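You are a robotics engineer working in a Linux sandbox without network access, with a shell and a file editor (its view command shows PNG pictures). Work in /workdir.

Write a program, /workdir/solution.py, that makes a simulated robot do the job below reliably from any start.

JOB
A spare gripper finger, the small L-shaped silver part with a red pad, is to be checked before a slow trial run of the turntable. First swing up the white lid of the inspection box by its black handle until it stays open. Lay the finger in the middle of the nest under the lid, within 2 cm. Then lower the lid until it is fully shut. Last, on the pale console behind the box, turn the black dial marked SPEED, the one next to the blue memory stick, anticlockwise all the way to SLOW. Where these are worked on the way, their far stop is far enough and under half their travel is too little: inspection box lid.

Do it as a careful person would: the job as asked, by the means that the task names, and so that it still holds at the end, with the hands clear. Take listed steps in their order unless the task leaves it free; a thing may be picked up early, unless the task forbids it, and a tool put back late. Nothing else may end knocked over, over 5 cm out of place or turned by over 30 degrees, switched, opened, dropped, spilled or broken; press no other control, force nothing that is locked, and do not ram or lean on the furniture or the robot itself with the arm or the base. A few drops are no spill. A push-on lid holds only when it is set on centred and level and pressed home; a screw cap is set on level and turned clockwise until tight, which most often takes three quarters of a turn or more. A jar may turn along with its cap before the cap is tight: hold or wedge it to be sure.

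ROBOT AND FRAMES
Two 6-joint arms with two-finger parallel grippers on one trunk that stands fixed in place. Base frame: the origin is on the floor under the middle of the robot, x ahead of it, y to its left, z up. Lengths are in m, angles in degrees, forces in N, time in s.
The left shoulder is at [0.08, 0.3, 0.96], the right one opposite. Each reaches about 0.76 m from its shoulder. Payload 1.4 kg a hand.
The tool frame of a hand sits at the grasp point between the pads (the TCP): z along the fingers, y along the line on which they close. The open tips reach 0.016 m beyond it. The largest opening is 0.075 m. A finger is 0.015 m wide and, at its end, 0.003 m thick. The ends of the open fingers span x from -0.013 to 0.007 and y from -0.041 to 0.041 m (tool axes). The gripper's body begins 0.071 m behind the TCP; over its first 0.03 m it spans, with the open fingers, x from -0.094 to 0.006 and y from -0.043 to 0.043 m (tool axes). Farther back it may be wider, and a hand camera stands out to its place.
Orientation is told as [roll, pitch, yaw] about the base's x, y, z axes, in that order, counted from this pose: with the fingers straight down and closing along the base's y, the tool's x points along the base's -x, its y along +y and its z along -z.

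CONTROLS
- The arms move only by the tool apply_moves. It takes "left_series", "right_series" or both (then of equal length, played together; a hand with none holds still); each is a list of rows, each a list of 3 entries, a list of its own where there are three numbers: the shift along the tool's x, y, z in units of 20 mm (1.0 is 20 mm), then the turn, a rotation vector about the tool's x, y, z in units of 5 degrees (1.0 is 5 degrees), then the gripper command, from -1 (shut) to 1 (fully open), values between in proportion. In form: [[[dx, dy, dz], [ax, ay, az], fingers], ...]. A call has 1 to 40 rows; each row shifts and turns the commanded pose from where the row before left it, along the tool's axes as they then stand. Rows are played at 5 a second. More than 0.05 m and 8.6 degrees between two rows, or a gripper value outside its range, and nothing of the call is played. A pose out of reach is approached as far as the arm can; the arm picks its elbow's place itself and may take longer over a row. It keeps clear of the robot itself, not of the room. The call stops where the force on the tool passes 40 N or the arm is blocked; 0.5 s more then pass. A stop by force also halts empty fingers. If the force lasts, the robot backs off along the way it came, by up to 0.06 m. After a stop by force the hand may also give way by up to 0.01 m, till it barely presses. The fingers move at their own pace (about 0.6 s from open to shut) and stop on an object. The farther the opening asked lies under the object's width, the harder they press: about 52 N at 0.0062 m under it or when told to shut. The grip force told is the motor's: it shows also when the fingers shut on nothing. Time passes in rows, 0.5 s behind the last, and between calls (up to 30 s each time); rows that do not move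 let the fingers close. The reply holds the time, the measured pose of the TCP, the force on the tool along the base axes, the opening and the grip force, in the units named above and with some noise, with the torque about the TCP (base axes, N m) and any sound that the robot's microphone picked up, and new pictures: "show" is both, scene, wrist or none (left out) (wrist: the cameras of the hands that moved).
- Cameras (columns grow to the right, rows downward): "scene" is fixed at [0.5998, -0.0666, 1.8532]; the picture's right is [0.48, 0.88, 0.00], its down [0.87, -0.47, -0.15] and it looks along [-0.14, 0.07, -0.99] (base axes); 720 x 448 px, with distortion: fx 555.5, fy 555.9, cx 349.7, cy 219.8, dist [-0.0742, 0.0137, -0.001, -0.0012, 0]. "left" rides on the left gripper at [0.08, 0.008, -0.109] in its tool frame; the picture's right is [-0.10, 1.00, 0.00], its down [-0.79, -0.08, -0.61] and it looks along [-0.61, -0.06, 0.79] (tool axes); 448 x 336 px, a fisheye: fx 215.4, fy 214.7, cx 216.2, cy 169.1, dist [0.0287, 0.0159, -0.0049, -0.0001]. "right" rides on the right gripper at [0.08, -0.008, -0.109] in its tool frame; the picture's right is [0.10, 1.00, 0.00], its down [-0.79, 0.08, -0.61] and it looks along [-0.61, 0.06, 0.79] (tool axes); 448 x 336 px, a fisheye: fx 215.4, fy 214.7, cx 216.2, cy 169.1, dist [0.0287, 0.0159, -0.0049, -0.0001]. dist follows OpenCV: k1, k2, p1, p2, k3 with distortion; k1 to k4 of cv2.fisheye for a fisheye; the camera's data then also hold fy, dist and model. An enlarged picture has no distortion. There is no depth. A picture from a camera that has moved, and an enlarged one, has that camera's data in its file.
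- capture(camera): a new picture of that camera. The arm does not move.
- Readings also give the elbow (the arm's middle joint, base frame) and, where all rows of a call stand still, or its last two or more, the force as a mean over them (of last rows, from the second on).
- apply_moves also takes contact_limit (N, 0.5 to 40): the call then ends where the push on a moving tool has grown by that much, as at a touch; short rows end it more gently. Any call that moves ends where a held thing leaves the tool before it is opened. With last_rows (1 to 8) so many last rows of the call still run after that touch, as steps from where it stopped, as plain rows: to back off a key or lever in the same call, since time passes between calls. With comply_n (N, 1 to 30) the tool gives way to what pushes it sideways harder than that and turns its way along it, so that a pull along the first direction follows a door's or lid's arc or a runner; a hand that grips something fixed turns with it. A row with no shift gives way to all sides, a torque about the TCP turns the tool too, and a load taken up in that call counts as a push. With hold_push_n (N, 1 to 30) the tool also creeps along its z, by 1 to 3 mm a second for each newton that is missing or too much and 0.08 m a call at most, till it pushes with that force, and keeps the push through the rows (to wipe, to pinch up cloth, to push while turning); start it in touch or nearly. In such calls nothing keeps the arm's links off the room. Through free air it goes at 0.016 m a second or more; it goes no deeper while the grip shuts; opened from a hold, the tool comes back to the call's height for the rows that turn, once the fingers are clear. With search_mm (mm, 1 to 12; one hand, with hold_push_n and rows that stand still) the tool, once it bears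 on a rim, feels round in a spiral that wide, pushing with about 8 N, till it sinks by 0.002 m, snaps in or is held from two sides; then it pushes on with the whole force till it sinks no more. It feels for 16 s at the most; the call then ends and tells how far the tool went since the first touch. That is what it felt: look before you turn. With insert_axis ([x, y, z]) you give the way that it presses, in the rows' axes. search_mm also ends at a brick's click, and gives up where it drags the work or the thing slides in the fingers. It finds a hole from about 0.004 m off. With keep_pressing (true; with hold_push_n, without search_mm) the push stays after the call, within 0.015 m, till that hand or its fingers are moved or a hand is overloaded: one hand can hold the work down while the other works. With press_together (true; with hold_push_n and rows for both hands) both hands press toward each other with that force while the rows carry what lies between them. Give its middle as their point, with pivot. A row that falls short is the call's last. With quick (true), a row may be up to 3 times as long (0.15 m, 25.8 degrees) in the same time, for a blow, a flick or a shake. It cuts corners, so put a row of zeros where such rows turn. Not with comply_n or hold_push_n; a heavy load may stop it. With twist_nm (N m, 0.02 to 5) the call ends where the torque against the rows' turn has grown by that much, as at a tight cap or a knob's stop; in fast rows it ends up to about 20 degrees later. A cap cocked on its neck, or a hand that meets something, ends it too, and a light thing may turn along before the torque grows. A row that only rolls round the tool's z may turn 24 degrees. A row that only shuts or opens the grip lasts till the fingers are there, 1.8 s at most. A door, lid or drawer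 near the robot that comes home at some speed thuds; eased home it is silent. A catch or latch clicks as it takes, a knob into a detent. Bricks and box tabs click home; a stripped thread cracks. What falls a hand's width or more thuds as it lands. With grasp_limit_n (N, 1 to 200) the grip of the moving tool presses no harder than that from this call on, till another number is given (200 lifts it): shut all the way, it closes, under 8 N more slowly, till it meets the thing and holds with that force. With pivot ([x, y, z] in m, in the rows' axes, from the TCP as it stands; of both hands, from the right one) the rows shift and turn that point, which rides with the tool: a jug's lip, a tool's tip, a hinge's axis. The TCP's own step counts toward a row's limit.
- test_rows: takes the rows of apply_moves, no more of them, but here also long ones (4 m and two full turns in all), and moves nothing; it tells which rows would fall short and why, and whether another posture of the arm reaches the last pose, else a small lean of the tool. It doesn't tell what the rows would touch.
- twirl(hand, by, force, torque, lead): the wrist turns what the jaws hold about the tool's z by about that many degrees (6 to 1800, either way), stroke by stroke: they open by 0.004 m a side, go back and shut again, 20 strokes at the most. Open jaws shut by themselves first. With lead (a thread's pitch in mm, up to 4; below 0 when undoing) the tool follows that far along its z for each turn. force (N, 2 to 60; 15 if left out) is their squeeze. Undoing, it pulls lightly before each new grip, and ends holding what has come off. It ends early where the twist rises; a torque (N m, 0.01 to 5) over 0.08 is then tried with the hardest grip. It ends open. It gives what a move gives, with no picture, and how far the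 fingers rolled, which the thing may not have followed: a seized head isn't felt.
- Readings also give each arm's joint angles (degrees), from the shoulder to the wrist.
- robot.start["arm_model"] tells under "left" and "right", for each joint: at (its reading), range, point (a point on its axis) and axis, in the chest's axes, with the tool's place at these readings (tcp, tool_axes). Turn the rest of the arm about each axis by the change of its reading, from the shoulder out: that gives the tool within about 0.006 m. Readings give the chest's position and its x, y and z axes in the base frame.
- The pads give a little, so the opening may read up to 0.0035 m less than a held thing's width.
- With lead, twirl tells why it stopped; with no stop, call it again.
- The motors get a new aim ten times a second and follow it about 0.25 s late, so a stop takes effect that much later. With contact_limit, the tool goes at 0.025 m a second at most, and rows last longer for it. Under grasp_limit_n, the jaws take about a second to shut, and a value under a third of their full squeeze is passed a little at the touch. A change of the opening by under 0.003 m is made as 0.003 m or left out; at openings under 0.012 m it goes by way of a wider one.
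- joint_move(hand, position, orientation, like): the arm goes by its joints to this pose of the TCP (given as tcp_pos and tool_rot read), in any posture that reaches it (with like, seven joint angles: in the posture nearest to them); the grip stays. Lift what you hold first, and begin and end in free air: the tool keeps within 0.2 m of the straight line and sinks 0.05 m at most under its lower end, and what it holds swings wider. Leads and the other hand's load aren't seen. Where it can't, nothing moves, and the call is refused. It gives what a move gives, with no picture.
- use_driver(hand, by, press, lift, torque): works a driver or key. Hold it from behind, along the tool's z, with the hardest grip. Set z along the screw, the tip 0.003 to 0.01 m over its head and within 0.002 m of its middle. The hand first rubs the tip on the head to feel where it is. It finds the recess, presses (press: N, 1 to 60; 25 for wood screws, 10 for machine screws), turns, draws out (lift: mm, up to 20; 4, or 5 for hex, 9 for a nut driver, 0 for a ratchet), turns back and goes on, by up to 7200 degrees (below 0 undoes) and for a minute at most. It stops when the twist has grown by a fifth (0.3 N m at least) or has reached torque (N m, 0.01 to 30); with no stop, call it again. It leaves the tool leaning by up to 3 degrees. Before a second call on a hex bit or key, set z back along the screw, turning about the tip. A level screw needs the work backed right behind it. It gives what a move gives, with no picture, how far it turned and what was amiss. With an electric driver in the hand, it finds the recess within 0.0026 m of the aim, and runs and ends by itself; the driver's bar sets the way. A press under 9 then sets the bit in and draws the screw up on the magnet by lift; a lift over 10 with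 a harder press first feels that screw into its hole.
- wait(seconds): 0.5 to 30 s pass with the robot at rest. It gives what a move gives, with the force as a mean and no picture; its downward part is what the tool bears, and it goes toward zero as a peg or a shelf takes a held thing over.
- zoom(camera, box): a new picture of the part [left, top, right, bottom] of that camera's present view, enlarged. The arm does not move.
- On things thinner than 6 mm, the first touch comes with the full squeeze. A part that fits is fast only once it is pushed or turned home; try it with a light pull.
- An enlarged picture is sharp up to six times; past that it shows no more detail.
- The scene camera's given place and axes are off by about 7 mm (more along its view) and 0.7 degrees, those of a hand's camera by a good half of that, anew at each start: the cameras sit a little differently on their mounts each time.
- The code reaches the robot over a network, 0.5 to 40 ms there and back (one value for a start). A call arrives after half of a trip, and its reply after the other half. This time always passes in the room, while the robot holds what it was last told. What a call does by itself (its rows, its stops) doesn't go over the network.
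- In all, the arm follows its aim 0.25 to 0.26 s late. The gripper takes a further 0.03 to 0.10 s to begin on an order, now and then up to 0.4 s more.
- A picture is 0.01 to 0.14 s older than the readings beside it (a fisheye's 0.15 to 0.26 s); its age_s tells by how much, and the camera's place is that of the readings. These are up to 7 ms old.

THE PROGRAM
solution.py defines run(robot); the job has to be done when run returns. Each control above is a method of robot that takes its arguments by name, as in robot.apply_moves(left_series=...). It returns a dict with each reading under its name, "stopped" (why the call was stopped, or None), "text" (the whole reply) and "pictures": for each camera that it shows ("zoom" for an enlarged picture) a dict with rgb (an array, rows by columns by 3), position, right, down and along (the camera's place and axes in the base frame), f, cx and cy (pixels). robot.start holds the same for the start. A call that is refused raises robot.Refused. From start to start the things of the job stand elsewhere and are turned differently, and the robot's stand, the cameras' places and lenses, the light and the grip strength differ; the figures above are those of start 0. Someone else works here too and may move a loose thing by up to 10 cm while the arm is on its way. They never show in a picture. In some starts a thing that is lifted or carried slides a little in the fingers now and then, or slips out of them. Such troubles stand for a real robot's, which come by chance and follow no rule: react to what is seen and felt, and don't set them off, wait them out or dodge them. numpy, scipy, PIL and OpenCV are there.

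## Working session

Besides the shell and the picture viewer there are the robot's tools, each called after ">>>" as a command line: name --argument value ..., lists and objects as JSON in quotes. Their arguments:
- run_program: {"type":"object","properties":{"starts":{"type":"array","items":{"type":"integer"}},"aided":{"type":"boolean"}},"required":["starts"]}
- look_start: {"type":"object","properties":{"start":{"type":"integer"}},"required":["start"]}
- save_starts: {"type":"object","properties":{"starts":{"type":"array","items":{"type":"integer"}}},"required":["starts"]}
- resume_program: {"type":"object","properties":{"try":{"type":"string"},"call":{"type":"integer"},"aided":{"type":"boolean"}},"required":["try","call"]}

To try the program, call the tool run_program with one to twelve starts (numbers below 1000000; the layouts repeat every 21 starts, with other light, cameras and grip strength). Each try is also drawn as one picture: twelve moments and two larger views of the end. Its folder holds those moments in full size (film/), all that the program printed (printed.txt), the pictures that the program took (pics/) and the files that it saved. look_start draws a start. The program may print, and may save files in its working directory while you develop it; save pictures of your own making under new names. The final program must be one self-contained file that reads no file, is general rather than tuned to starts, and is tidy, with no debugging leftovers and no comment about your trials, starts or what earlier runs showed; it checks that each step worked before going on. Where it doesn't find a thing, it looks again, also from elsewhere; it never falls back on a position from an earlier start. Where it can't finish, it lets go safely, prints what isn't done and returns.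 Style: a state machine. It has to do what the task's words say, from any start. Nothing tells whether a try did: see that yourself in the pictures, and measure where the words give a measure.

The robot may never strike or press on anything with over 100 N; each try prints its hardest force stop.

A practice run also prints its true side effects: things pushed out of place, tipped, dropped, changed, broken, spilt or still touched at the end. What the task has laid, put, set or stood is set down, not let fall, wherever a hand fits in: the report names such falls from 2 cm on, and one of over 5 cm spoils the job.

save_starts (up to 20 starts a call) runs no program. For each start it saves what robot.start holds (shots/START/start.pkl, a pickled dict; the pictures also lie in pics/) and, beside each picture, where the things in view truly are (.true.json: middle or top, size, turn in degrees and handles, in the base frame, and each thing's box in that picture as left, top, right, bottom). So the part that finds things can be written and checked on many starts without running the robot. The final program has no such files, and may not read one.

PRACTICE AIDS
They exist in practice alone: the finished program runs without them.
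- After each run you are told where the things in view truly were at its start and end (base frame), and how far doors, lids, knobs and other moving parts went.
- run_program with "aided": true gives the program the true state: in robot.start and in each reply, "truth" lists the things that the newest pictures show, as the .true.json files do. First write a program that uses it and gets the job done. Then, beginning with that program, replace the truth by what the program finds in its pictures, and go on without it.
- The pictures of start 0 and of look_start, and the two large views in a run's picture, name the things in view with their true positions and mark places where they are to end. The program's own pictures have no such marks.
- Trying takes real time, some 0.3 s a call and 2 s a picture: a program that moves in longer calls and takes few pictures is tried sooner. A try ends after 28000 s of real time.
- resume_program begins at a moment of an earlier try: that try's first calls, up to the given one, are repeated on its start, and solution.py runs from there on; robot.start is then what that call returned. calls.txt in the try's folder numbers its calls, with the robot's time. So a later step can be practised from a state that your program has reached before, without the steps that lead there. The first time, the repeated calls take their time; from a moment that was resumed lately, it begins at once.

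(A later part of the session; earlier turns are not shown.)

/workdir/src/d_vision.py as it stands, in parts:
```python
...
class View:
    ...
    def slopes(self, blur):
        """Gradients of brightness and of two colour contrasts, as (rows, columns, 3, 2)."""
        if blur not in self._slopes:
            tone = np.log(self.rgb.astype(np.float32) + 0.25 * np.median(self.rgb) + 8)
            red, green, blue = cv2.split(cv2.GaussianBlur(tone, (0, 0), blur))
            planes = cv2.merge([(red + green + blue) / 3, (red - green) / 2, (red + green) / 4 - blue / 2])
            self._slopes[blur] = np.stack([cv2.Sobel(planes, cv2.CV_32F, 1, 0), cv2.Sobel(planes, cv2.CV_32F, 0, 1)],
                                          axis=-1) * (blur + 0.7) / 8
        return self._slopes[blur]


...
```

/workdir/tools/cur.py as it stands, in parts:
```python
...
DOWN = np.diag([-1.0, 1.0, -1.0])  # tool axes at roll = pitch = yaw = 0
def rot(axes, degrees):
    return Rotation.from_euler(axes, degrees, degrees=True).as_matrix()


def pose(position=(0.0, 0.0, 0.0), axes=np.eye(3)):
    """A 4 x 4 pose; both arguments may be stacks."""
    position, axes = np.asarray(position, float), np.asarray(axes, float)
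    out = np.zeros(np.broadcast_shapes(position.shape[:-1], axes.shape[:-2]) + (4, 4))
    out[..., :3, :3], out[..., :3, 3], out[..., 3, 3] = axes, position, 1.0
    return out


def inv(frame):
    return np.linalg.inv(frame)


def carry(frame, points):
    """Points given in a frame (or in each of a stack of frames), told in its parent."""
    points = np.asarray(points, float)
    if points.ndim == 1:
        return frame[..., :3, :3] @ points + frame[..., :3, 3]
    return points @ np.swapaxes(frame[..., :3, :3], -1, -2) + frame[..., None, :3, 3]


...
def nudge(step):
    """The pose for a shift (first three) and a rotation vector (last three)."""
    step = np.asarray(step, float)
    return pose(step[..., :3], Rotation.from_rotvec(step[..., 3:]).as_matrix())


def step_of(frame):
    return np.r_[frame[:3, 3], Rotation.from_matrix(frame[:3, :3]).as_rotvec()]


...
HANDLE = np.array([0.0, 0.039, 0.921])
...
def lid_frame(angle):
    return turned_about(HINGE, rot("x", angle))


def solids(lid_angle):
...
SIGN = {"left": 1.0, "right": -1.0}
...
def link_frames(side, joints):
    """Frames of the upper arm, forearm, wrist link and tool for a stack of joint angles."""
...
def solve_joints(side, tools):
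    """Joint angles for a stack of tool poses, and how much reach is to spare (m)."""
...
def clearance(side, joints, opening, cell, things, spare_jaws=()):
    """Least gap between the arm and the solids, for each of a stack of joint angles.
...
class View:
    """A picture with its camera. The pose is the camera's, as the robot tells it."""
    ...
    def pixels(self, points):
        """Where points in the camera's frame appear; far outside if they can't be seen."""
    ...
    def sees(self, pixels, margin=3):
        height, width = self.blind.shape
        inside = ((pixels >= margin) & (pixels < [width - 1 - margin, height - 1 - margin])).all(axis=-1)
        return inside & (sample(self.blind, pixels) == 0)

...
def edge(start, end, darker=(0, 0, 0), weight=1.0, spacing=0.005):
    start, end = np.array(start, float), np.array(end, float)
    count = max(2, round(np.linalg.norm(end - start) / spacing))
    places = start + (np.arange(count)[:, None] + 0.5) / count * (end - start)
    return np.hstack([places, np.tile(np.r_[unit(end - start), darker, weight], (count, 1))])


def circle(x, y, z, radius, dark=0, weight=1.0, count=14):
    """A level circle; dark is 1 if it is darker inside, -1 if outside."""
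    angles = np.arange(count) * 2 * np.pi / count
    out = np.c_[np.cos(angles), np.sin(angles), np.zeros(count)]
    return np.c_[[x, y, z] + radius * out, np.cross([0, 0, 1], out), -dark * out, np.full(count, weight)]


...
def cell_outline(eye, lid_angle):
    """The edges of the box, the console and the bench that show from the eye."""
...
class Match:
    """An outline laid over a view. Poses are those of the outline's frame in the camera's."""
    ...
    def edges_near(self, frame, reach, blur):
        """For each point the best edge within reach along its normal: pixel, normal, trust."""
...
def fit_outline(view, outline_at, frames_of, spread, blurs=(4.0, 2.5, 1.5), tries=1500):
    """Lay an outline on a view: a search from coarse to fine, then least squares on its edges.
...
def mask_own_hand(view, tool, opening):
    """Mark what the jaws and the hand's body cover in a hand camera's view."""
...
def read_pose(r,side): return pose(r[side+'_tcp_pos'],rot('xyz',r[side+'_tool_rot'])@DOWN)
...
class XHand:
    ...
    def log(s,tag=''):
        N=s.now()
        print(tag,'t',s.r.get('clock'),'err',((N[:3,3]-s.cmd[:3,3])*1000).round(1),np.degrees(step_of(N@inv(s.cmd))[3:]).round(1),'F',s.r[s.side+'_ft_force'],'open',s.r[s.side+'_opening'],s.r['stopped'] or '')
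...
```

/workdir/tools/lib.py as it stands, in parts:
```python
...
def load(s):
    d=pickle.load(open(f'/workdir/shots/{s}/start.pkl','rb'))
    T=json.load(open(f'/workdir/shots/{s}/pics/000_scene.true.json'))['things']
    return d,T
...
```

>>> run_program --starts '[4,8]'

```text
start 4: the program ran to its end; ended at 87 s after 80 calls; force stops 0; side effects: none; picture: runs/009_start4/film.png
truly, at the start (base frame, m): inspection box lid middle [0.59, 0.066, 0.874], turned to -0.0 degrees (shut 0.0, open 95.0); gripper finger middle [0.592, 0.317, 0.808], turned -90.0 degrees; speed dial middle [0.582, -0.256, 0.872], turned to 50.0 degrees (shut 0.0, open 100.0); check button middle [0.54, 0.153, 0.831], slid to -0.0 (shut 0.0, open 0.003); memory stick middle [0.52, -0.256, 0.89], turned -180.0 degrees; save button middle [0.528, -0.145, 0.863], slid to -0.0 (shut 0.0, open 0.003); reset button middle [0.58, -0.145, 0.863], slid to -0.0 (shut 0.0, open 0.003); direction dial middle [0.664, -0.256, 0.872], turned to 0.0 degrees (shut 0.0, open 90.0); home button middle [0.632, -0.145, 0.863], slid to -0.0 (shut 0.0, open 0.003); socket screw middle [0.722, 0.145, 0.805], turned 68.0 degrees; socket screw middle [0.728, 0.078, 0.805], turned -112.0 degrees; start button middle [0.684, -0.145, 0.863], slid to -0.0 (shut 0.0, open 0.003); mode dial middle [0.741, -0.256, 0.872], turned to 0.0 degrees (shut 0.0, open 90.0)
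truly, at the end (base frame, m): inspection box lid middle [0.59, 0.066, 0.874], turned to -0.0 degrees (shut 0.0, open 95.0); gripper finger middle [0.592, 0.317, 0.808], turned -90.0 degrees; speed dial middle [0.582, -0.256, 0.872], turned to 50.0 degrees (shut 0.0, open 100.0); memory stick middle [0.52, -0.256, 0.89], turned -180.0 degrees; save button middle [0.528, -0.145, 0.863], slid to -0.0 (shut 0.0, open 0.003); check button middle [0.54, 0.153, 0.831], slid to -0.0 (shut 0.0, open 0.003); reset button middle [0.58, -0.145, 0.863], slid to -0.0 (shut 0.0, open 0.003); direction dial middle [0.664, -0.256, 0.872], turned to 0.0 degrees (shut 0.0, open 90.0); home button middle [0.632, -0.145, 0.863], slid to -0.0 (shut 0.0, open 0.003); start button middle [0.684, -0.145, 0.863], slid to -0.0 (shut 0.0, open 0.003)
truly, parts that move: inspection box lid turns from 0 (shut) to 95 (open) degrees: -0 at the start, -0 to -0 on the way, -0 at the end; speed dial turns from 0 (shut) to 100 (open) degrees: 50 at the start, 50 to 50 on the way, 50 at the end; check button slides from 0 (shut) to 3 (open) mm: -0 at the start, -0 to -0 on the way, -0 at the end; save button slides from 0 (shut) to 3 (open) mm: -0 at the start, -0 to -0 on the way, -0 at the end; reset button slides from 0 (shut) to 3 (open) mm: -0 at the start, -0 to -0 on the way, -0 at the end; direction dial turns from 0 (shut) to 90 (open) degrees: 0 at the start, 0 to 0 on the way, 0 at the end; home button slides from 0 (shut) to 3 (open) mm: -0 at the start, -0 to -0 on the way, -0 at the end; start button slides from 0 (shut) to 3 (open) mm: -0 at the start, -0 to -0 on the way, -0 at the end

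start 8: the program ran to its end; ended at 86 s after 80 calls; force stops 0; side effects: none; picture: runs/009_start8/film.png
truly, at the start (base frame, m): inspection box lid middle [0.59, 0.066, 0.874], turned to -0.0 degrees (shut 0.0, open 95.0); gripper finger middle [0.745, 0.294, 0.808], turned -90.0 degrees; speed dial middle [0.582, -0.256, 0.872], turned to 50.0 degrees (shut 0.0, open 100.0); check button middle [0.54, 0.153, 0.831], slid to -0.0 (shut 0.0, open 0.003); memory stick middle [0.52, -0.256, 0.89], turned -180.0 degrees; save button middle [0.528, -0.145, 0.863], slid to -0.0 (shut 0.0, open 0.003); reset button middle [0.58, -0.145, 0.863], slid to -0.0 (shut 0.0, open 0.003); direction dial middle [0.664, -0.256, 0.872], turned to 0.0 degrees (shut 0.0, open 90.0); home button middle [0.632, -0.145, 0.863], slid to -0.0 (shut 0.0, open 0.003); socket screw middle [0.722, 0.145, 0.805], turned 68.0 degrees; socket screw middle [0.728, 0.078, 0.805], turned -112.0 degrees; start button middle [0.684, -0.145, 0.863], slid to -0.0 (shut 0.0, open 0.003); mode dial middle [0.741, -0.256, 0.872], turned to 0.0 degrees (shut 0.0, open 90.0)
truly, at the end (base frame, m): inspection box lid middle [0.59, 0.066, 0.874], turned to -0.0 degrees (shut 0.0, open 95.0); gripper finger middle [0.745, 0.294, 0.808], turned -90.0 degrees; speed dial middle [0.582, -0.256, 0.872], turned to 50.0 degrees (shut 0.0, open 100.0); memory stick middle [0.52, -0.256, 0.89], turned -180.0 degrees; save button middle [0.528, -0.145, 0.863], slid to -0.0 (shut 0.0, open 0.003); check button middle [0.54, 0.153, 0.831], slid to -0.0 (shut 0.0, open 0.003); reset button middle [0.58, -0.145, 0.863], slid to -0.0 (shut 0.0, open 0.003); direction dial middle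 [0.664, -0.256, 0.872], turned to 0.0 degrees (shut 0.0, open 90.0); home button middle [0.632, -0.145, 0.863], slid to -0.0 (shut 0.0, open 0.003); start button middle [0.684, -0.145, 0.863], slid to -0.0 (shut 0.0, open 0.003)
truly, parts that move: inspection box lid turns from 0 (shut) to 95 (open) degrees: -0 at the start, -0 to -0 on the way, -0 at the end; speed dial turns from 0 (shut) to 100 (open) degrees: 50 at the start, 50 to 50 on the way, 50 at the end; check button slides from 0 (shut) to 3 (open) mm: -0 at the start, -0 to -0 on the way, -0 at the end; save button slides from 0 (shut) to 3 (open) mm: -0 at the start, -0 to -0 on the way, -0 at the end; reset button slides from 0 (shut) to 3 (open) mm: -0 at the start, -0 to -0 on the way, -0 at the end; direction dial turns from 0 (shut) to 90 (open) degrees: 0 at the start, 0 to 0 on the way, 0 at the end; home button slides from 0 (shut) to 3 (open) mm: -0 at the start, -0 to -0 on the way, -0 at the end; start button slides from 0 (shut) to 3 (open) mm: -0 at the start, -0 to -0 on the way, -0 at the end
```

```bash
cd /workdir; cat > tools/t7.py <<'E'
import sys;sys.path.insert(0,'/workdir/tools')
from cur import *
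import time
from PIL import Image
def overlay(view,outline,frame,scale=1,col=(255,0,0)):
    im=cv2.resize((255*(view.rgb/255.)**0.7).astype(np.uint8),None,fx=scale,fy=scale,interpolation=cv2.INTER_CUBIC)
    px=view.pixels(carry(frame,outline[:,:3]));ok=view.sees(px)
    for u in px[ok]: cv2.circle(im,tuple(np.rint((u+.5)*scale-.5).astype(int).tolist()),0 if scale<2 else 1,col,-1)
    return im
if __name__=='__main__':
  cell=pose([0.59,0.066,0]);res={}
  for s in (4,8):
    out=pickle.load(open(f'/workdir/runs/009_start{s}/out.pkl','rb'));ims=[];res[s]=[]
    for o in out:
        v=View(o['w']);T=read_pose(o['r'],o['side']);mask_own_hand(v,T,0.075)
        t=time.time()
        fo=lambda X: inv(v.pose)@T@inv(nudge(X))@inv(T)@cell
        x,share,cov=fit_outline(v,lambda eye:cell_outline(eye,0),fo,[.008]*3+[.05]*3)
        F=fo(x[None])[0]
        Tt=T@nudge(x)
        print(s,o['side'],'d',((Tt-T)[:3,3]*1000).round(1),'r',np.degrees(x[3:]).round(1),'share %.2f'%share,'sd',(np.sqrt(np.diag(cov))[:3]*1000).round(1),'%.1fs'%(time.time()-t))
        ims.append(overlay(v,cell_outline(inv(F)[:3,3],0),F));res[s].append((o['side'],o['r'][o['side']+'_joint angles'],T,Tt,share,cov,o['cmd']))
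    if s==4: Image.fromarray(np.vstack([np.hstack(ims[k:k+3]) for k in (0,3,15)])).save('/workdir/view/a.png')
  pickle.dump(res,open('/workdir/tools/err.pkl','wb'))
E
timeout 500 python3 tools/t7.py
```

```text
Traceback (most recent call last):
  File "/workdir/tools/t7.py", line 18, in <module>
    x,share,cov=fit_outline(v,lambda eye:cell_outline(eye,0),fo,[.008]*3+[.05]*3)
                ~~~~~~~~~~~^^^^^^^^^^^^^^^^^^^^^^^^^^^^^^^^^^^^^^^^^^^^^^^^^^^^^^
  File "/workdir/tools/cur.py", line 455, in fit_outline
    worth = match.scores(frames_of(pool), blur) - 0.003 * ((pool / spread) ** 2).sum(axis=1)
            ~~~~~~~~~~~~^^^^^^^^^^^^^^^^^^^^^^^
  File "/workdir/tools/cur.py", line 404, in scores
    fit, _ = self.response(sample(self.view.slopes(blur), pixels), normals, self.signed)
                                  ~~~~~~~~~~~~~~~~^^^^^^
  File "/workdir/tools/cur.py", line 256, in slopes
    self._slopes[blur] = np.stack([cv2.Sobel(planes, cv2.CV_32F, 1, 0), cv2.Sobel(planes, cv2.CV_32F, 0, 1)],
                                   ~~~~~~~~~^^^^^^^^^^^^^^^^^^^^^^^^^^
cv2.error: OpenCV(4.12.0) /io/opencv/modules/imgproc/src/filter.simd.hpp:3096: error: (-213:The function/feature is not implemented) Unsupported combination of buffer format (=22), and destination format (=21) in function 'getLinearColumnFilter'
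```

```bash
cd /workdir; sed -i 's/tone = np.log(self.rgb.astype(np.float32) + 0.25 \* np.median(self.rgb) + 8)/tone = np.log(self.rgb + 0.25 * np.median(self.rgb) + 8).astype(np.float32)/' src/d_vision.py; cat src/a_geom.py src/b_cell.py src/c_arm.py src/d_vision.py tools/exp_hand.py > tools/cur.py; timeout 500 python3 tools/t7.py
```

```text
4 left d [-6.5  0.1 -0.1] r [-0.3  0.  -3. ] share 0.43 sd [0.4 0.8 0.7] 3.6s
4 left d [-7.1 -1.2 -1. ] r [-0.3 -0.3 -2.6] share 0.39 sd [0.5 0.7 0.7] 3.6s
4 left d [ 1.  -1.6  2.6] r [ 0.6 -0.6 -2.8] share 0.37 sd [0.7 0.6 0.8] 3.4s
4 left d [ 0.6 -2.4  3.9] r [ 0.9 -0.5 -2.5] share 0.38 sd [0.7 0.6 0.5] 3.4s
4 left d [ 0.4 -3.   3.1] r [ 0.8 -0.5 -2.7] share 0.38 sd [0.6 0.4 0.8] 3.4s
4 left d [2.4 0.1 3.8] r [ 1.2 -0.2 -2.8] share 0.49 sd [0.7 0.4 0.6] 2.2s
4 left d [-0.7 -2.8  2.6] r [ 0.7 -0.7 -2.6] share 0.41 sd [0.7 0.5 0.9] 4.2s
4 left d [-1.1 -2.4  3.4] r [ 0.2 -0.8 -2.9] share 0.36 sd [0.7 0.4 1.2] 3.0s
4 left d [-1.4 -0.8  5.7] r [ 0.6 -0.5 -2.5] share 0.40 sd [0.5 0.4 0.9] 2.9s
4 left d [-1.4 -1.8  2.3] r [ 0.5 -0.7 -3. ] share 0.42 sd [0.8 0.6 1.3] 2.9s
4 left d [ 3.9 -0.5  1.8] r [ 0.8 -1.5 -1.6] share 0.70 sd [4.2 4.7 6.1] 0.6s
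4 left d [1.9 3.7 2.2] r [ 1.5 -0.6 -2.8] share 0.38 sd [1.  0.7 0.6] 3.2s
4 left d [1.2 2.  0.4] r [ 2.1 -0.7 -2.4] share 0.39 sd [0.6 0.7 0.8] 2.4s
4 left d [-1.2 -1.5  2.1] r [ 0.1 -0.7 -2.9] share 0.38 sd [0.9 0.5 0.7] 3.8s
4 right d [-0.7 -3.7  3.3] r [ 0.8  0.3 -3.2] share 0.35 sd [0.9 0.7 0.6] 2.8s
4 right d [-4.4  0.2  0.2] r [ 1.2 -0.4 -3.6] share 0.34 sd [0.4 0.5 0.6] 4.2s
4 right d [-4.2  1.3 -1.8] r [ 0.  -1.6 -3.2] share 0.40 sd [0.7 0.9 0.6] 3.7s
4 right d [-2.1 -3.5  0.9] r [ 1.  -0.  -3.3] share 0.39 sd [0.6 0.5 0.6] 3.6s
4 right d [-2.2  1.8  0.4] r [-0.4 -0.9 -2.7] share 0.35 sd [0.7 0.9 0.9] 2.6s
4 right d [-1.3 -3.3  2.2] r [ 1.  -0.2 -3. ] share 0.40 sd [0.8 0.7 0.8] 3.1s
4 right d [-3.2  0.4 -0.1] r [-0.  -1.1 -2.9] share 0.33 sd [0.6 0.6 0.5] 3.3s
4 right d [-3.4  0.   0.8] r [ 0.8 -0.3 -3.5] share 0.41 sd [0.7 0.6 0.6] 4.2s
4 right d [-1.9  1.5  0.8] r [-0.5 -0.8 -2.8] share 0.38 sd [1.  1.  1.1] 2.8s
4 right d [-4.4  1.2  1.4] r [ 0.7 -0.8 -3.2] share 0.30 sd [0.3 0.4 0.4] 3.6s
8 left d [-5.5 -0.   2.2] r [-1.4 -1.8 -2.3] share 0.36 sd [0.4 0.8 0.8] 4.6s
8 left d [-4.9 -1.1  1.4] r [-1.3 -2.  -1.7] share 0.30 sd [0.5 0.7 0.8] 4.6s
8 left d [-2.7 -5.1  3.5] r [ 1.8 -0.9 -2.9] share 0.34 sd [0.7 0.7 0.8] 5.4s
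8 left d [-2.7 -4.1  4.5] r [ 2.6 -0.3 -2.4] share 0.34 sd [0.8 0.6 0.5] 4.0s
8 left d [-1.9 -4.9  3.4] r [ 2.  -1.4 -2.2] share 0.33 sd [0.6 0.4 1. ] 4.4s
8 left d [ 0.2 -4.1  6.4] r [ 2.3 -0.2 -2.2] share 0.39 sd [0.9 0.5 0.7] 3.0s
8 left d [-2.2 -3.3  3.5] r [ 1.3 -2.1 -1.6] share 0.33 sd [0.8 0.6 1.1] 5.0s
8 left d [-1.6 -3.   3.9] r [ 0.9 -1.8 -2.2] share 0.33 sd [0.8 0.5 1.2] 3.9s
8 left d [-4.7 -0.8  8. ] r [ 1.3 -1.7 -1.4] share 0.33 sd [0.6 0.4 1.1] 3.4s
8 left d [-1.6 -2.8  2.1] r [ 1.3 -2.  -2.4] share 0.35 sd [0.9 0.6 1.5] 4.2s
8 left d [ 4.2 -3.4  3.2] r [ 1.6 -0.6 -1.6] share 0.55 sd [4.4 4.9 6.3] 0.8s
8 left d [-2.2 -1.4  5.1] r [ 2.8  0.  -2.3] share 0.35 sd [1.2 0.7 0.7] 4.7s
8 left d [-1.3 -3.7  1.6] r [ 3.1  0.2 -2. ] share 0.32 sd [0.7 0.6 0.9] 3.4s
8 left d [-2.4 -2.4  3.3] r [ 0.8 -1.9 -2.3] share 0.31 sd [0.8 0.5 0.8] 4.0s
8 right d [-0.2  1.1  4. ] r [ 1.5  1.6 -6.2] share 0.30 sd [1.2 0.8 0.7] 2.9s
8 right d [-3.9  1.4  2.6] r [ 1.7  0.1 -5.9] share 0.35 sd [0.4 0.5 0.6] 4.1s
8 right d [-5.4  1.  -0.8] r [ 0.5 -1.7 -5.6] share 0.38 sd [0.7 0.9 0.6] 3.8s
8 right d [-2.1 -0.9  3.5] r [ 1.7  0.5 -5.7] share 0.39 sd [0.6 0.5 0.6] 3.5s
8 right d [-4.5  3.6  2.6] r [-0.5 -1.3 -5.2] share 0.35 sd [0.7 0.9 0.8] 2.4s
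8 right d [-0.4 -1.3  4.1] r [ 1.8  0.3 -5.4] share 0.36 sd [0.7 0.7 0.8] 3.2s
8 right d [-4.9  1.4  3. ] r [ 0.2 -1.3 -5.3] share 0.32 sd [0.6 0.6 0.6] 3.5s
8 right d [-3.2  2.   3.1] r [ 1.5  0.3 -6. ] share 0.38 sd [0.8 0.7 0.7] 3.5s
8 right d [-4.3  3.7  2.4] r [-0.7 -1.2 -5.3] share 0.37 sd [1.1 1.  1.1] 2.5s
8 right d [-4.4  2.7  4.3] r [ 1.2 -0.9 -5.6] share 0.32 sd [0.3 0.3 0.4] 3.6s
```

View /workdir/view/a.png

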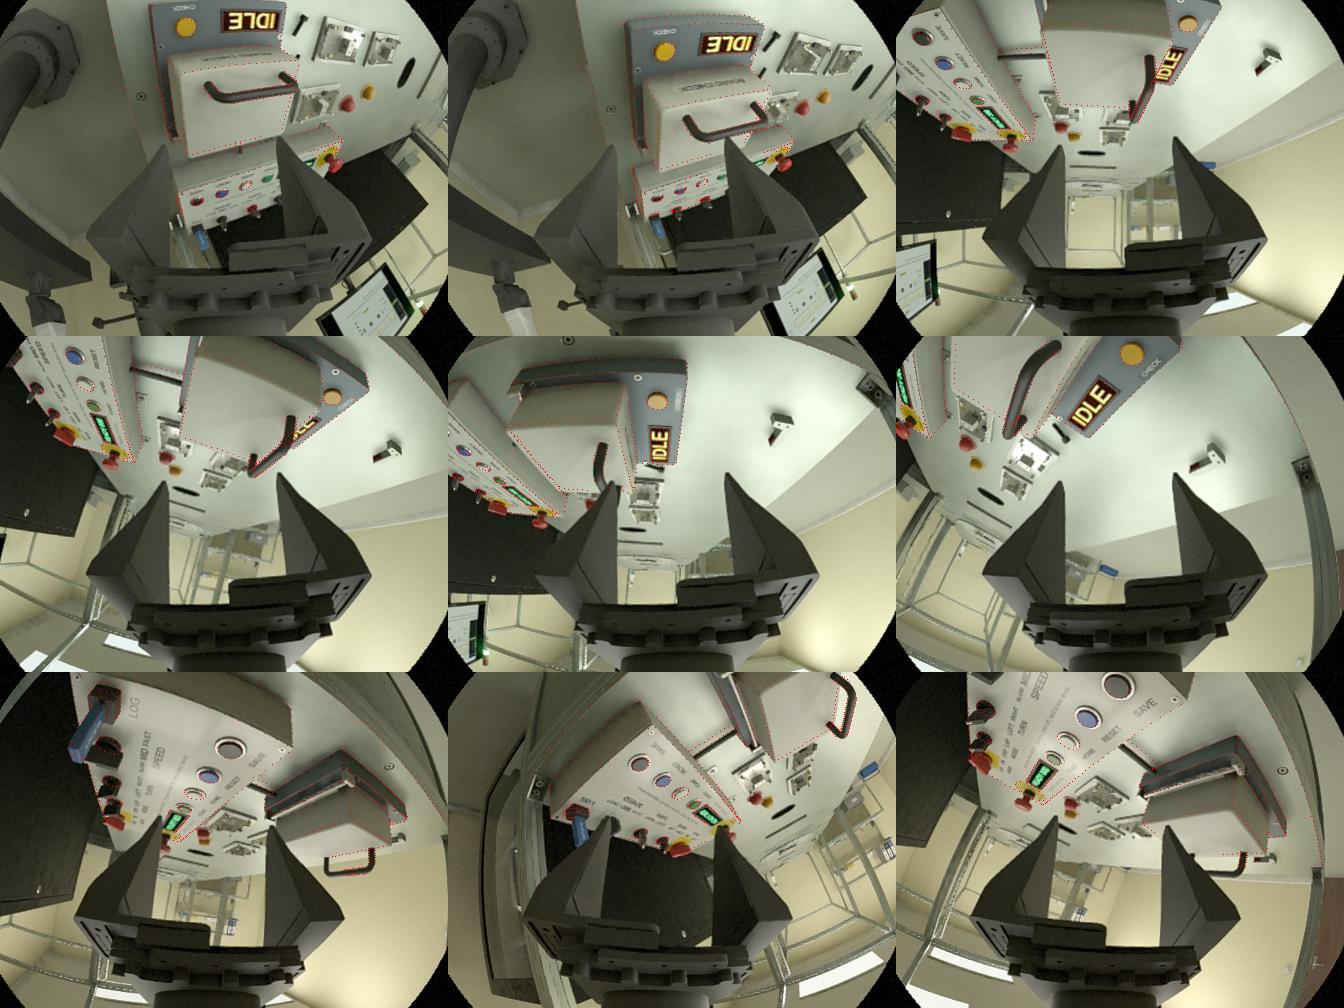

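```bash
cd /workdir; cat > tools/t8.py <<'E'
import sys;sys.path.insert(0,'/workdir/tools')
from cur import *
res=pickle.load(open('/workdir/tools/err.pkl','rb'))
np.set_printoptions(suppress=True,linewidth=200)
for s in res:
  for side in('left','right'):
    D=[r for r in res[s] if r[0]==side and r[5][0,0]<0.002**2]
    Q=np.array([np.delete(r[1],2) for r in D]);Tt=np.array([r[3] for r in D]);T=np.array([r[2] for r in D])
    for name,mask in(('tool',[0]*6+[1]*6),('joints',[1]*6+[0]*6),('both',[1]*12)):
        def f(x,raw=False):
            x=x*mask
            P=link_frames(side,Q+x[:6])[3]@inv(link_frames(side,Q)[3])@T@nudge(x[6:]*([.001]*3+[.01745]*3))
            r=np.array([step_of(inv(a)@b) for a,b in zip(P,Tt)])*([1000]*3+[57.3]*3)
            return r if raw else np.r_[(r/([1]*3+[.3]*3)).ravel(),x/([2]*6+[3]*3+[.5]*3) *(name=='both')]
        x=least_squares(f,np.zeros(12)).x
        print(s,side,name,(x*mask).round(1),'rms',np.sqrt((f(x,True)**2).mean(0)).round(1))
E
python3 tools/t8.py
```

```text
4 left tool [ 0.  -0.  -0.  -0.  -0.   0.  -1.6 -2.8 -2.2  0.7 -0.5 -2.7] rms [1.3 1.9 1.2 0.6 0.2 0.2]
4 left joints [-0.1 -1.2  1.6 -1.3 -0.3  2.6  0.   0.   0.   0.   0.   0. ] rms [1.6 2.  1.1 0.5 0.4 0.2]
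4 left both [-0.1 -1.4  2.  -1.3  0.2  2.5 -2.1 -2.   0.4  0.7  0.  -0.1] rms [1.  1.3 1.  0.3 0.2 0.2]
4 right tool [ 0.  -0.   0.  -0.  -0.  -0.   2.3 -1.1 -2.5  0.5 -0.6 -3.1] rms [0.9 1.5 0.8 0.6 0.5 0.3]
4 right joints [ 0.6 -0.7  1.2 -0.7  1.3 -2.7  0.   0.   0.   0.   0.   0. ] rms [1.3 1.9 0.9 0.2 0.2 0.2]
4 right both [ 0.5 -0.5  0.6 -0.2  1.1 -2.6  2.5  0.9  0.2  0.1 -0.1 -0.2] rms [0.5 1.4 0.7 0.2 0.2 0.2]
8 left tool [ 0.   0.  -0.  -0.   0.   0.   0.2 -3.6 -4.2  1.4 -1.2 -2.1] rms [1.2 1.3 1.6 1.3 0.8 0.4]
8 left joints [-0.1 -2.5  3.8 -3.2 -1.2  2.   0.   0.   0.   0.   0.   0. ] rms [1.6 1.6 1.2 0.4 0.3 0.2]
8 left both [-0.1 -2.2  3.3 -3.  -0.9  1.9  1.1 -0.4 -1.   0.4 -0.  -0.1] rms [1.3 1.6 1.2 0.4 0.2 0.2]
8 right tool [ 0.  -0.   0.   0.   0.   0.   0.8 -0.6 -4.6  0.9 -0.4 -5.6] rms [1.7 1.6 1.3 0.9 1.  0.3]
8 right joints [ 1.2  0.  -0.4  0.7  2.1 -4.5  0.   0.   0.   0.   0.   0. ] rms [0.7 1.5 1.1 0.3 0.4 0.3]
8 right both [ 1.  -0.1 -0.   0.3  2.  -4.5  0.8  1.1 -0.8  0.2  0.2 -0.3] rms [0.6 1.2 1.  0.2 0.3 0.3]
```

```bash
cd /workdir; cat > tools/t9.py <<'E'
import sys;sys.path.insert(0,'/workdir/tools')
from cur import *
np.set_printoptions(suppress=True,linewidth=200)
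CELLS={'a':pose([.59,.016,0]),'b':pose([.59,.066,0]),'c':pose([.59,.116,0]),'d':pose([.64,.066,0]),'e':pose([.64,.116,0]),'f':pose([.37,.535,0],rot('z',45))}
if __name__=='__main__':
  A=np.linspace(0,95,5)
  for n,cell in CELLS.items():
    for side in SIGN:
        P=np.array(list(product((-0.025,-0.01,0.005),range(10,80,5),range(-30,61,10),range(-60,1,10),(-15,0,15))),float)
        slack=np.full(len(P),9.);Q=[]
        for a in A:
            lam=P[:,2]+(P[:,3]-P[:,2])*a/95
            R=rot('x',-lam[:,None])@rot('z',P[:,4:5])@rot('y',-P[:,1:2])@DOWN
            p=carry(lid_frame(a),HANDLE+P[:,:1]*[1,0,0])
            q,s=solve_joints(side,cell@pose(p,R));slack=np.minimum(slack,s);Q.append(q)
        ok=np.where(slack>0.012)[0];gap=np.full(len(ok),9.)
        if not len(ok): print(n,side,'none');continue
        for a,q in zip(A,Q):
            S=solids(a);S={k:S[k] for k in('bench','lid','handle','console','base','stick','right post','left post','buttons')}
            gap=np.minimum(gap,clearance(side,q[ok],0.03,cell,S,('handle',)))
        Pk=P[ok]
        cost=Pk[:,1]/30+np.abs(Pk[:,2]-40)/40+np.abs(Pk[:,3]+40)/40+np.abs(Pk[:,4])/15+np.maximum(0,0.012-gap)*300
        for i in np.argsort(cost)[:2]: print(n,side,len(ok),Pk[i],'gap %.3f slack %.3f cost %.2f'%(gap[i],slack[ok][i],cost[i]))
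E
timeout 550 python3 tools/t9.py
```

```text
a left 200 [ -0.025  75.     40.    -10.      0.   ] gap -0.003 slack 0.015 cost 7.65
a left 200 [ -0.025  75.     30.    -10.      0.   ] gap -0.003 slack 0.015 cost 7.90
a right 2737 [ -0.025  65.     40.    -40.      0.   ] gap 0.012 slack 0.019 cost 2.17
a right 2737 [ -0.025  65.     40.    -50.      0.   ] gap 0.015 slack 0.019 cost 2.42
b left 813 [ -0.01  75.    40.   -50.     0.  ] gap 0.014 slack 0.012 cost 2.75
b left 813 [ -0.025  75.     40.    -50.      0.   ] gap 0.014 slack 0.021 cost 2.75
b right 1520 [ -0.025  75.     40.    -50.      0.   ] gap 0.014 slack 0.019 cost 2.75
b right 1520 [ -0.025  65.     10.    -40.      0.   ] gap 0.012 slack 0.017 cost 2.92
c left 2065 [ -0.025  65.     40.    -40.      0.   ] gap 0.012 slack 0.025 cost 2.17
c left 2065 [ -0.01  65.    40.   -40.     0.  ] gap 0.012 slack 0.016 cost 2.17
c right 657 [ -0.025  50.    -30.    -40.      0.   ] gap 0.013 slack 0.021 cost 3.42
c right 657 [ -0.025  65.    -10.    -40.      0.   ] gap 0.012 slack 0.013 cost 3.42
d left 220 [ -0.025  75.     40.    -30.    -15.   ] gap 0.004 slack 0.017 cost 6.14
d left 220 [ -0.025  75.     30.    -30.    -15.   ] gap 0.004 slack 0.017 cost 6.39
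d right 665 [ -0.025  50.    -30.    -40.      0.   ] gap 0.013 slack 0.016 cost 3.42
d right 665 [ -0.025  65.    -10.    -40.      0.   ] gap 0.012 slack 0.016 cost 3.42
e left 900 [ -0.025  70.     40.    -40.      0.   ] gap 0.011 slack 0.015 cost 2.59
e left 900 [ -0.025  75.     40.    -50.      0.   ] gap 0.014 slack 0.028 cost 2.75
e right 203 [ -0.025  65.    -30.    -40.      0.   ] gap 0.012 slack 0.014 cost 3.92
e right 203 [ -0.025  65.    -30.    -50.      0.   ] gap 0.015 slack 0.014 cost 4.17
f left 6818 [ -0.025  20.     40.    -30.      0.   ] gap 0.011 slack 0.016 cost 1.16
f left 6818 [  0.005  30.     40.    -40.      0.   ] gap 0.011 slack 0.030 cost 1.20
f right none
```

```bash
cd /workdir; cat > tools/t10.py <<'E'
import sys;sys.path.insert(0,'/workdir/tools')
from cur import *
from PIL import Image,ImageDraw
# mean picture of the jaws in the nominal camera, resampled on planes of the tool frame
def plane_img(v,T,P): 
    px=v.pixels(carry(inv(v.pose)@T,P.reshape(-1,3))).reshape(*P.shape[:2],2).astype(np.float32)
    return cv2.remap(v.rgb,px,None,cv2.INTER_CUBIC)
zs=0.03-0.0002*np.arange(450);ys=-0.085+0.0002*np.arange(850);xs=0.02-0.0002*np.arange(425)
A=np.stack(np.broadcast_arrays(0.005,ys[None],zs[:,None]),-1)
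B=[np.stack(np.broadcast_arrays(xs[None],w*0.0375,zs[:,None]),-1) for w in(-1,1)]
acc=[0,0];n=0
V=[]
for s in range(40):
    d=pickle.load(open(f'/workdir/shots/{s}/start.pkl','rb'));V.append((View(d['pictures']['left']),read_pose(d,'left')))
for v,T in V:
    g=np.hstack([plane_img(v,T,A)]+[plane_img(v,T,b) for b in B]).astype(float).mean(2)
    acc[0]=acc[0]+np.log(g+8)
    if n==4: one=np.log(g+8)
    n+=1
im=np.vstack([acc[0]/n,one]);im=np.clip((im-2.7)/(5.3-2.7),0,1)*255
im=Image.fromarray(im.astype(np.uint8)).convert('RGB');dr=ImageDraw.Draw(im,'RGBA')
for z in np.arange(-50,30,10):
  for o in (0,450):
    r=(30-z)*5+o;dr.line([(0,r),(1700,r)],fill=(255,0,0,80));dr.text((0,r),str(z),fill='yellow')
for y in range(-80,81,10): c=(y+85)*5;dr.line([(c,0),(c,900)],fill=(255,0,0,80));dr.text((c,0),str(y),fill='yellow')
for o in (850,1275):
  for x in range(-60,20,10): c=(20-x)*5+o;dr.line([(c,0),(c,900)],fill=(255,0,0,80));dr.text((c,0),str(x),fill='yellow')
im.save('/workdir/view/a.png')
E
python3 tools/t10.py
```

```text
(no output)
```

View /workdir/view/a.png

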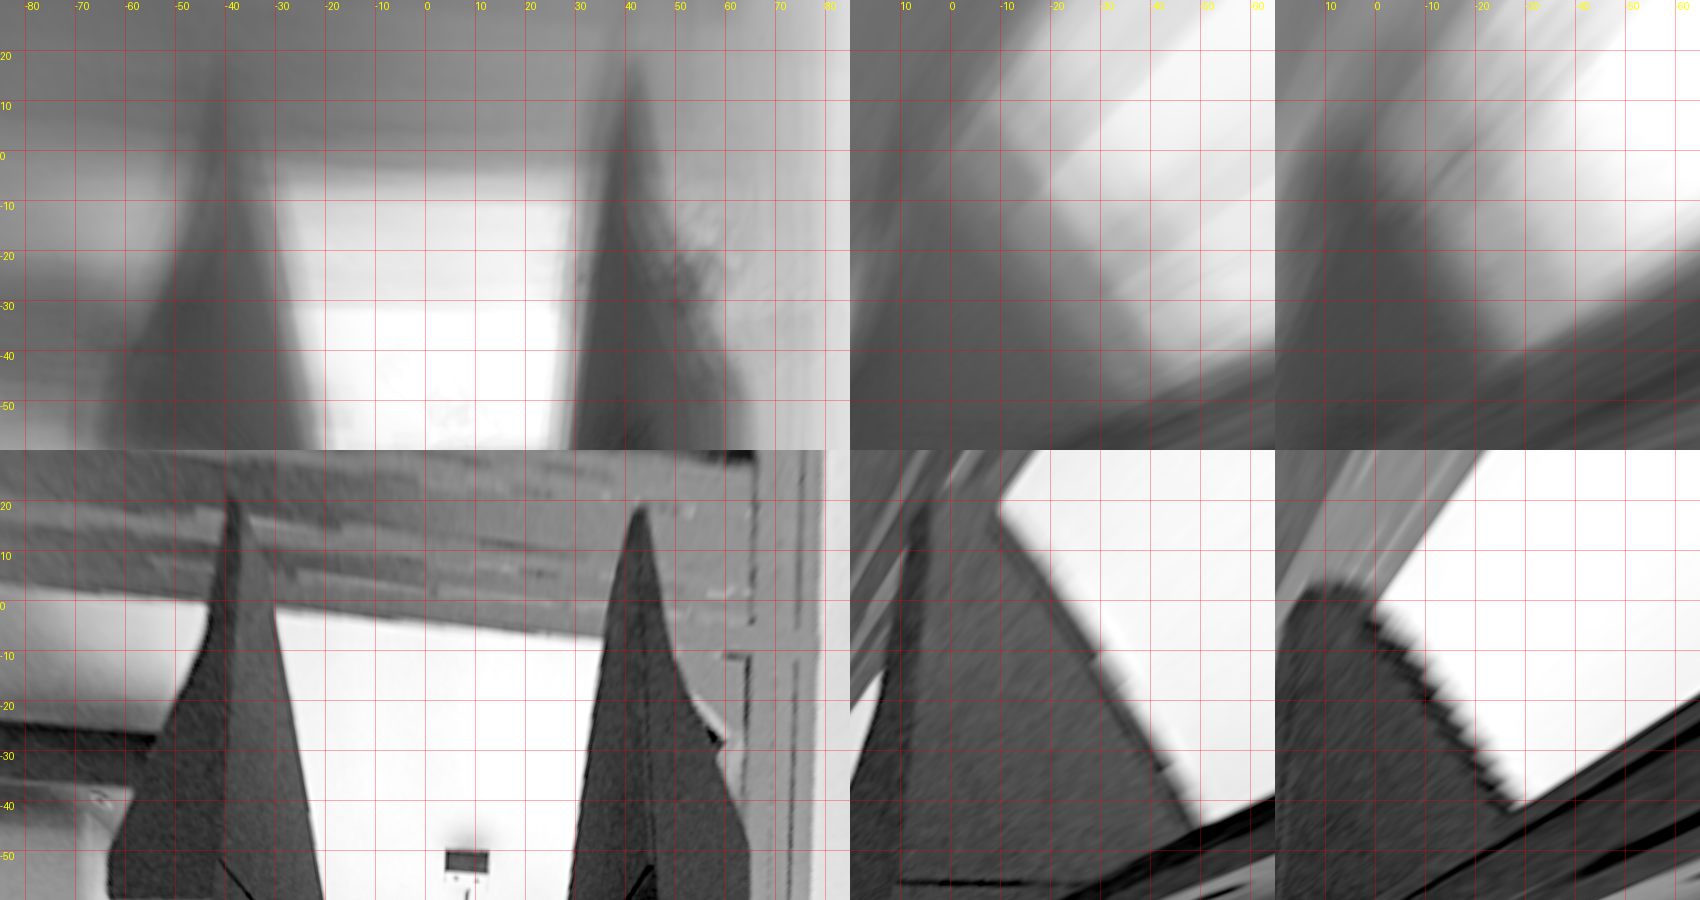

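```bash
cd /workdir; cat > tools/t11.py <<'E'
import sys;sys.path.insert(0,'/workdir/tools')
from cur import *
from t7 import overlay
from PIL import Image
np.set_printoptions(suppress=True,linewidth=200)
ZS=np.array([16,5,-10,-20,-30,-40,-48])/1000
def jaw(P):
    out=[]
    for w in(-1,1):
        pts=[(0.005,w*y,z) for y,z in zip(P[:7],ZS)]
        out+=[edge(a,b,(0,-w,0),spacing=1) for a,b in zip(pts,pts[1:])]
        a=np.array((P[7],w*P[9],0.012));b=np.array((P[8],w*P[9],-0.04))
        out+=[edge(a+(b-a)*k/6,a+(b-a)*(k+1)/6,(1,0,0),spacing=1) for k in range(6)]
        out.append(edge((0.005,w*0.039,P[10]),(0.005,w*0.041,P[10]),(0,0,-1),spacing=1))
    return np.vstack(out)
V=[]
for s in range(40):
    d=pickle.load(open(f'/workdir/shots/{s}/start.pkl','rb'))
    for side in SIGN: V.append((View(d['pictures'][side]),read_pose(d,side),side))
P=np.array([42,44.5,47.5,51.5,57,62,64.3,-5,-38,38.5,17.5])/1000
for it in range(4):
    D=[];O=jaw(P)
    for v,T,side in V:
        fo=lambda X: inv(nudge(X))@inv(v.pose)@T
        x,sh,cov=fit_outline(v,lambda e:O,fo,[.0025]*3+[.005]*3,blurs=(2.5,1.5),tries=200)
        if sh>0.3:
            m=Match(v,O,fo(x[None])[0]);D.append((v,T,x,sh,side)+m.edges_near(fo(x[None])[0],3,0.8))
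    X=np.array([d[2] for d in D]);mean=X.mean(0)
    print(len(D),sum(d[4]=='left' for d in D),'mean',(mean*1000).round(1),'sd',(X.std(0)*1000).round(1),'share',np.mean([d[3] for d in D]).round(2))
    def f(P):
        O=jaw(P);return np.concatenate([((v.pixels(carry(inv(nudge(x-mean))@inv(v.pose)@T,O[:,:3]))-tg)*nr).sum(1)*np.sqrt(tr) for v,T,x,sh,side,tg,nr,tr in D])
    r=least_squares(f,P,loss='soft_l1',f_scale=0.5,x_scale=0.001);P=r.x;print((P*1000).round(1),np.abs(r.fun).mean())
O=jaw(P)
for s in (4,8):
    for o in pickle.load(open(f'/workdir/runs/009_start{s}/out.pkl','rb'))[1::3]:
        v=View(o['w']);T=read_pose(o['r'],o['side']);fo=lambda X: inv(nudge(X))@inv(v.pose)@T
        x,sh,cov=fit_outline(v,lambda e:O,fo,[.0025]*3+[.005]*3,blurs=(2.5,1.5),tries=200)
        print(s,o['side'],(x*1000).round(1),round(sh,2),'tcp',((inv(T)@v.pose@fo(x[None])[0])[:3,3]*1000).round(1))
E
timeout 550 python3 tools/t11.py
```

```text
29 24 mean [ 0.7 -0.  -1.  -0.3  0.4 -0.1] sd [2.6 1.5 1.3 0.8 1.5 0.6] share 0.38
[ 42.1  44.3  46.8  51.5  55.7  60.1  63.2   6.6 -27.3  35.4  18.4] 0.8586057425949877
66 39 mean [ 0.8 -0.3 -0.4 -0.1  0.4 -0. ] sd [2.5 2.2 1.1 1.  1.4 0.7] share 0.38
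[ 41.3  43.3  46.1  50.7  54.7  58.8  62.   12.  -23.   33.8  18.9] 0.9035517067880648
64 35 mean [ 0.6  0.1  0.2 -0.1  0.4 -0.1] sd [2.4 1.9 1.1 0.9 1.3 0.6] share 0.38
[ 41.   43.1  46.   50.4  54.4  58.7  61.7  14.7 -21.7  33.3  19.2] 0.7700756716451657
62 34 mean [ 0.5  0.2  0.1 -0.1  0.3 -0.1] sd [2.4 2.  1.2 1.  1.3 0.6] share 0.37
[ 41.1  43.2  46.   50.4  54.5  58.7  61.7  17.1 -20.4  32.8  19.4] 0.6775665392796981
4 left [-2.8  1.4  1.4 -0.4 -1.9 -0.1] 0.27 tcp [ 1.7  3.2 -0.2]
4 left [-1.6  1.   1.9 -1.  -1.  -1.2] 0.39 tcp [ 1.9  1.9 -0.8]
4 left [-2.1  0.7  1.9 -0.3 -1.4 -1.5] 0.43 tcp [ 1.5  2.5 -1.1]
4 left [-1.2  1.9  2.5 -0.9 -0.8 -1.5] 0.43 tcp [ 2.9  1.6 -0.7]
4 left [-2.2  0.7  1.7 -0.4 -1.5 -1. ] 0.39 tcp [ 1.4  2.5 -0.9]
4 right [ 0.8 -2.9 -0.4  1.6  0.5 -0.1] 0.31 tcp [-2.8 -0.6 -1.6]
4 right [ 0.6 -3.6  0.1  1.9  0.2  0.8] 0.52 tcp [-3.  -0.3 -2.5]
4 right [ 1.3 -2.7 -0.5  1.3  0.7 -0.1] 0.21 tcp [-2.7 -1.1 -1.4]
8 left [-1.6 -0.5 -0.1 -0.  -0.9  0.1] 0.23 tcp [-0.6  1.7 -0.2]
8 left [-4.3 -2.  -0.8  1.1 -2.1 -0.3] 0.41 tcp [-2.6  4.3 -0.6]
8 left [-2.8 -0.7 -0.1  0.8 -1.6  0.2] 0.4 tcp [-1.   3.  -0.4]
8 left [-2.8 -2.8  0.4  1.3 -1.2 -0.6] 0.42 tcp [-2.4  2.7 -2.1]
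8 left [-3.2 -0.8 -0.3  0.6 -1.6  0.5] 0.36 tcp [-1.2  3.3 -0.2]
8 right [ 3.2  0.8 -0.5 -0.5  1.6 -0.2] 0.34 tcp [ 0.  -3.5  0.9]
8 right [ 1.4 -0.9 -0.1  0.7  0.8  0.8] 0.51 tcp [-1.  -1.5 -0.6]
8 right [ 1.7 -1.2 -0.2  0.9  0.7 -0.5] 0.18 tcp [-1.4 -1.7 -0.6]
```

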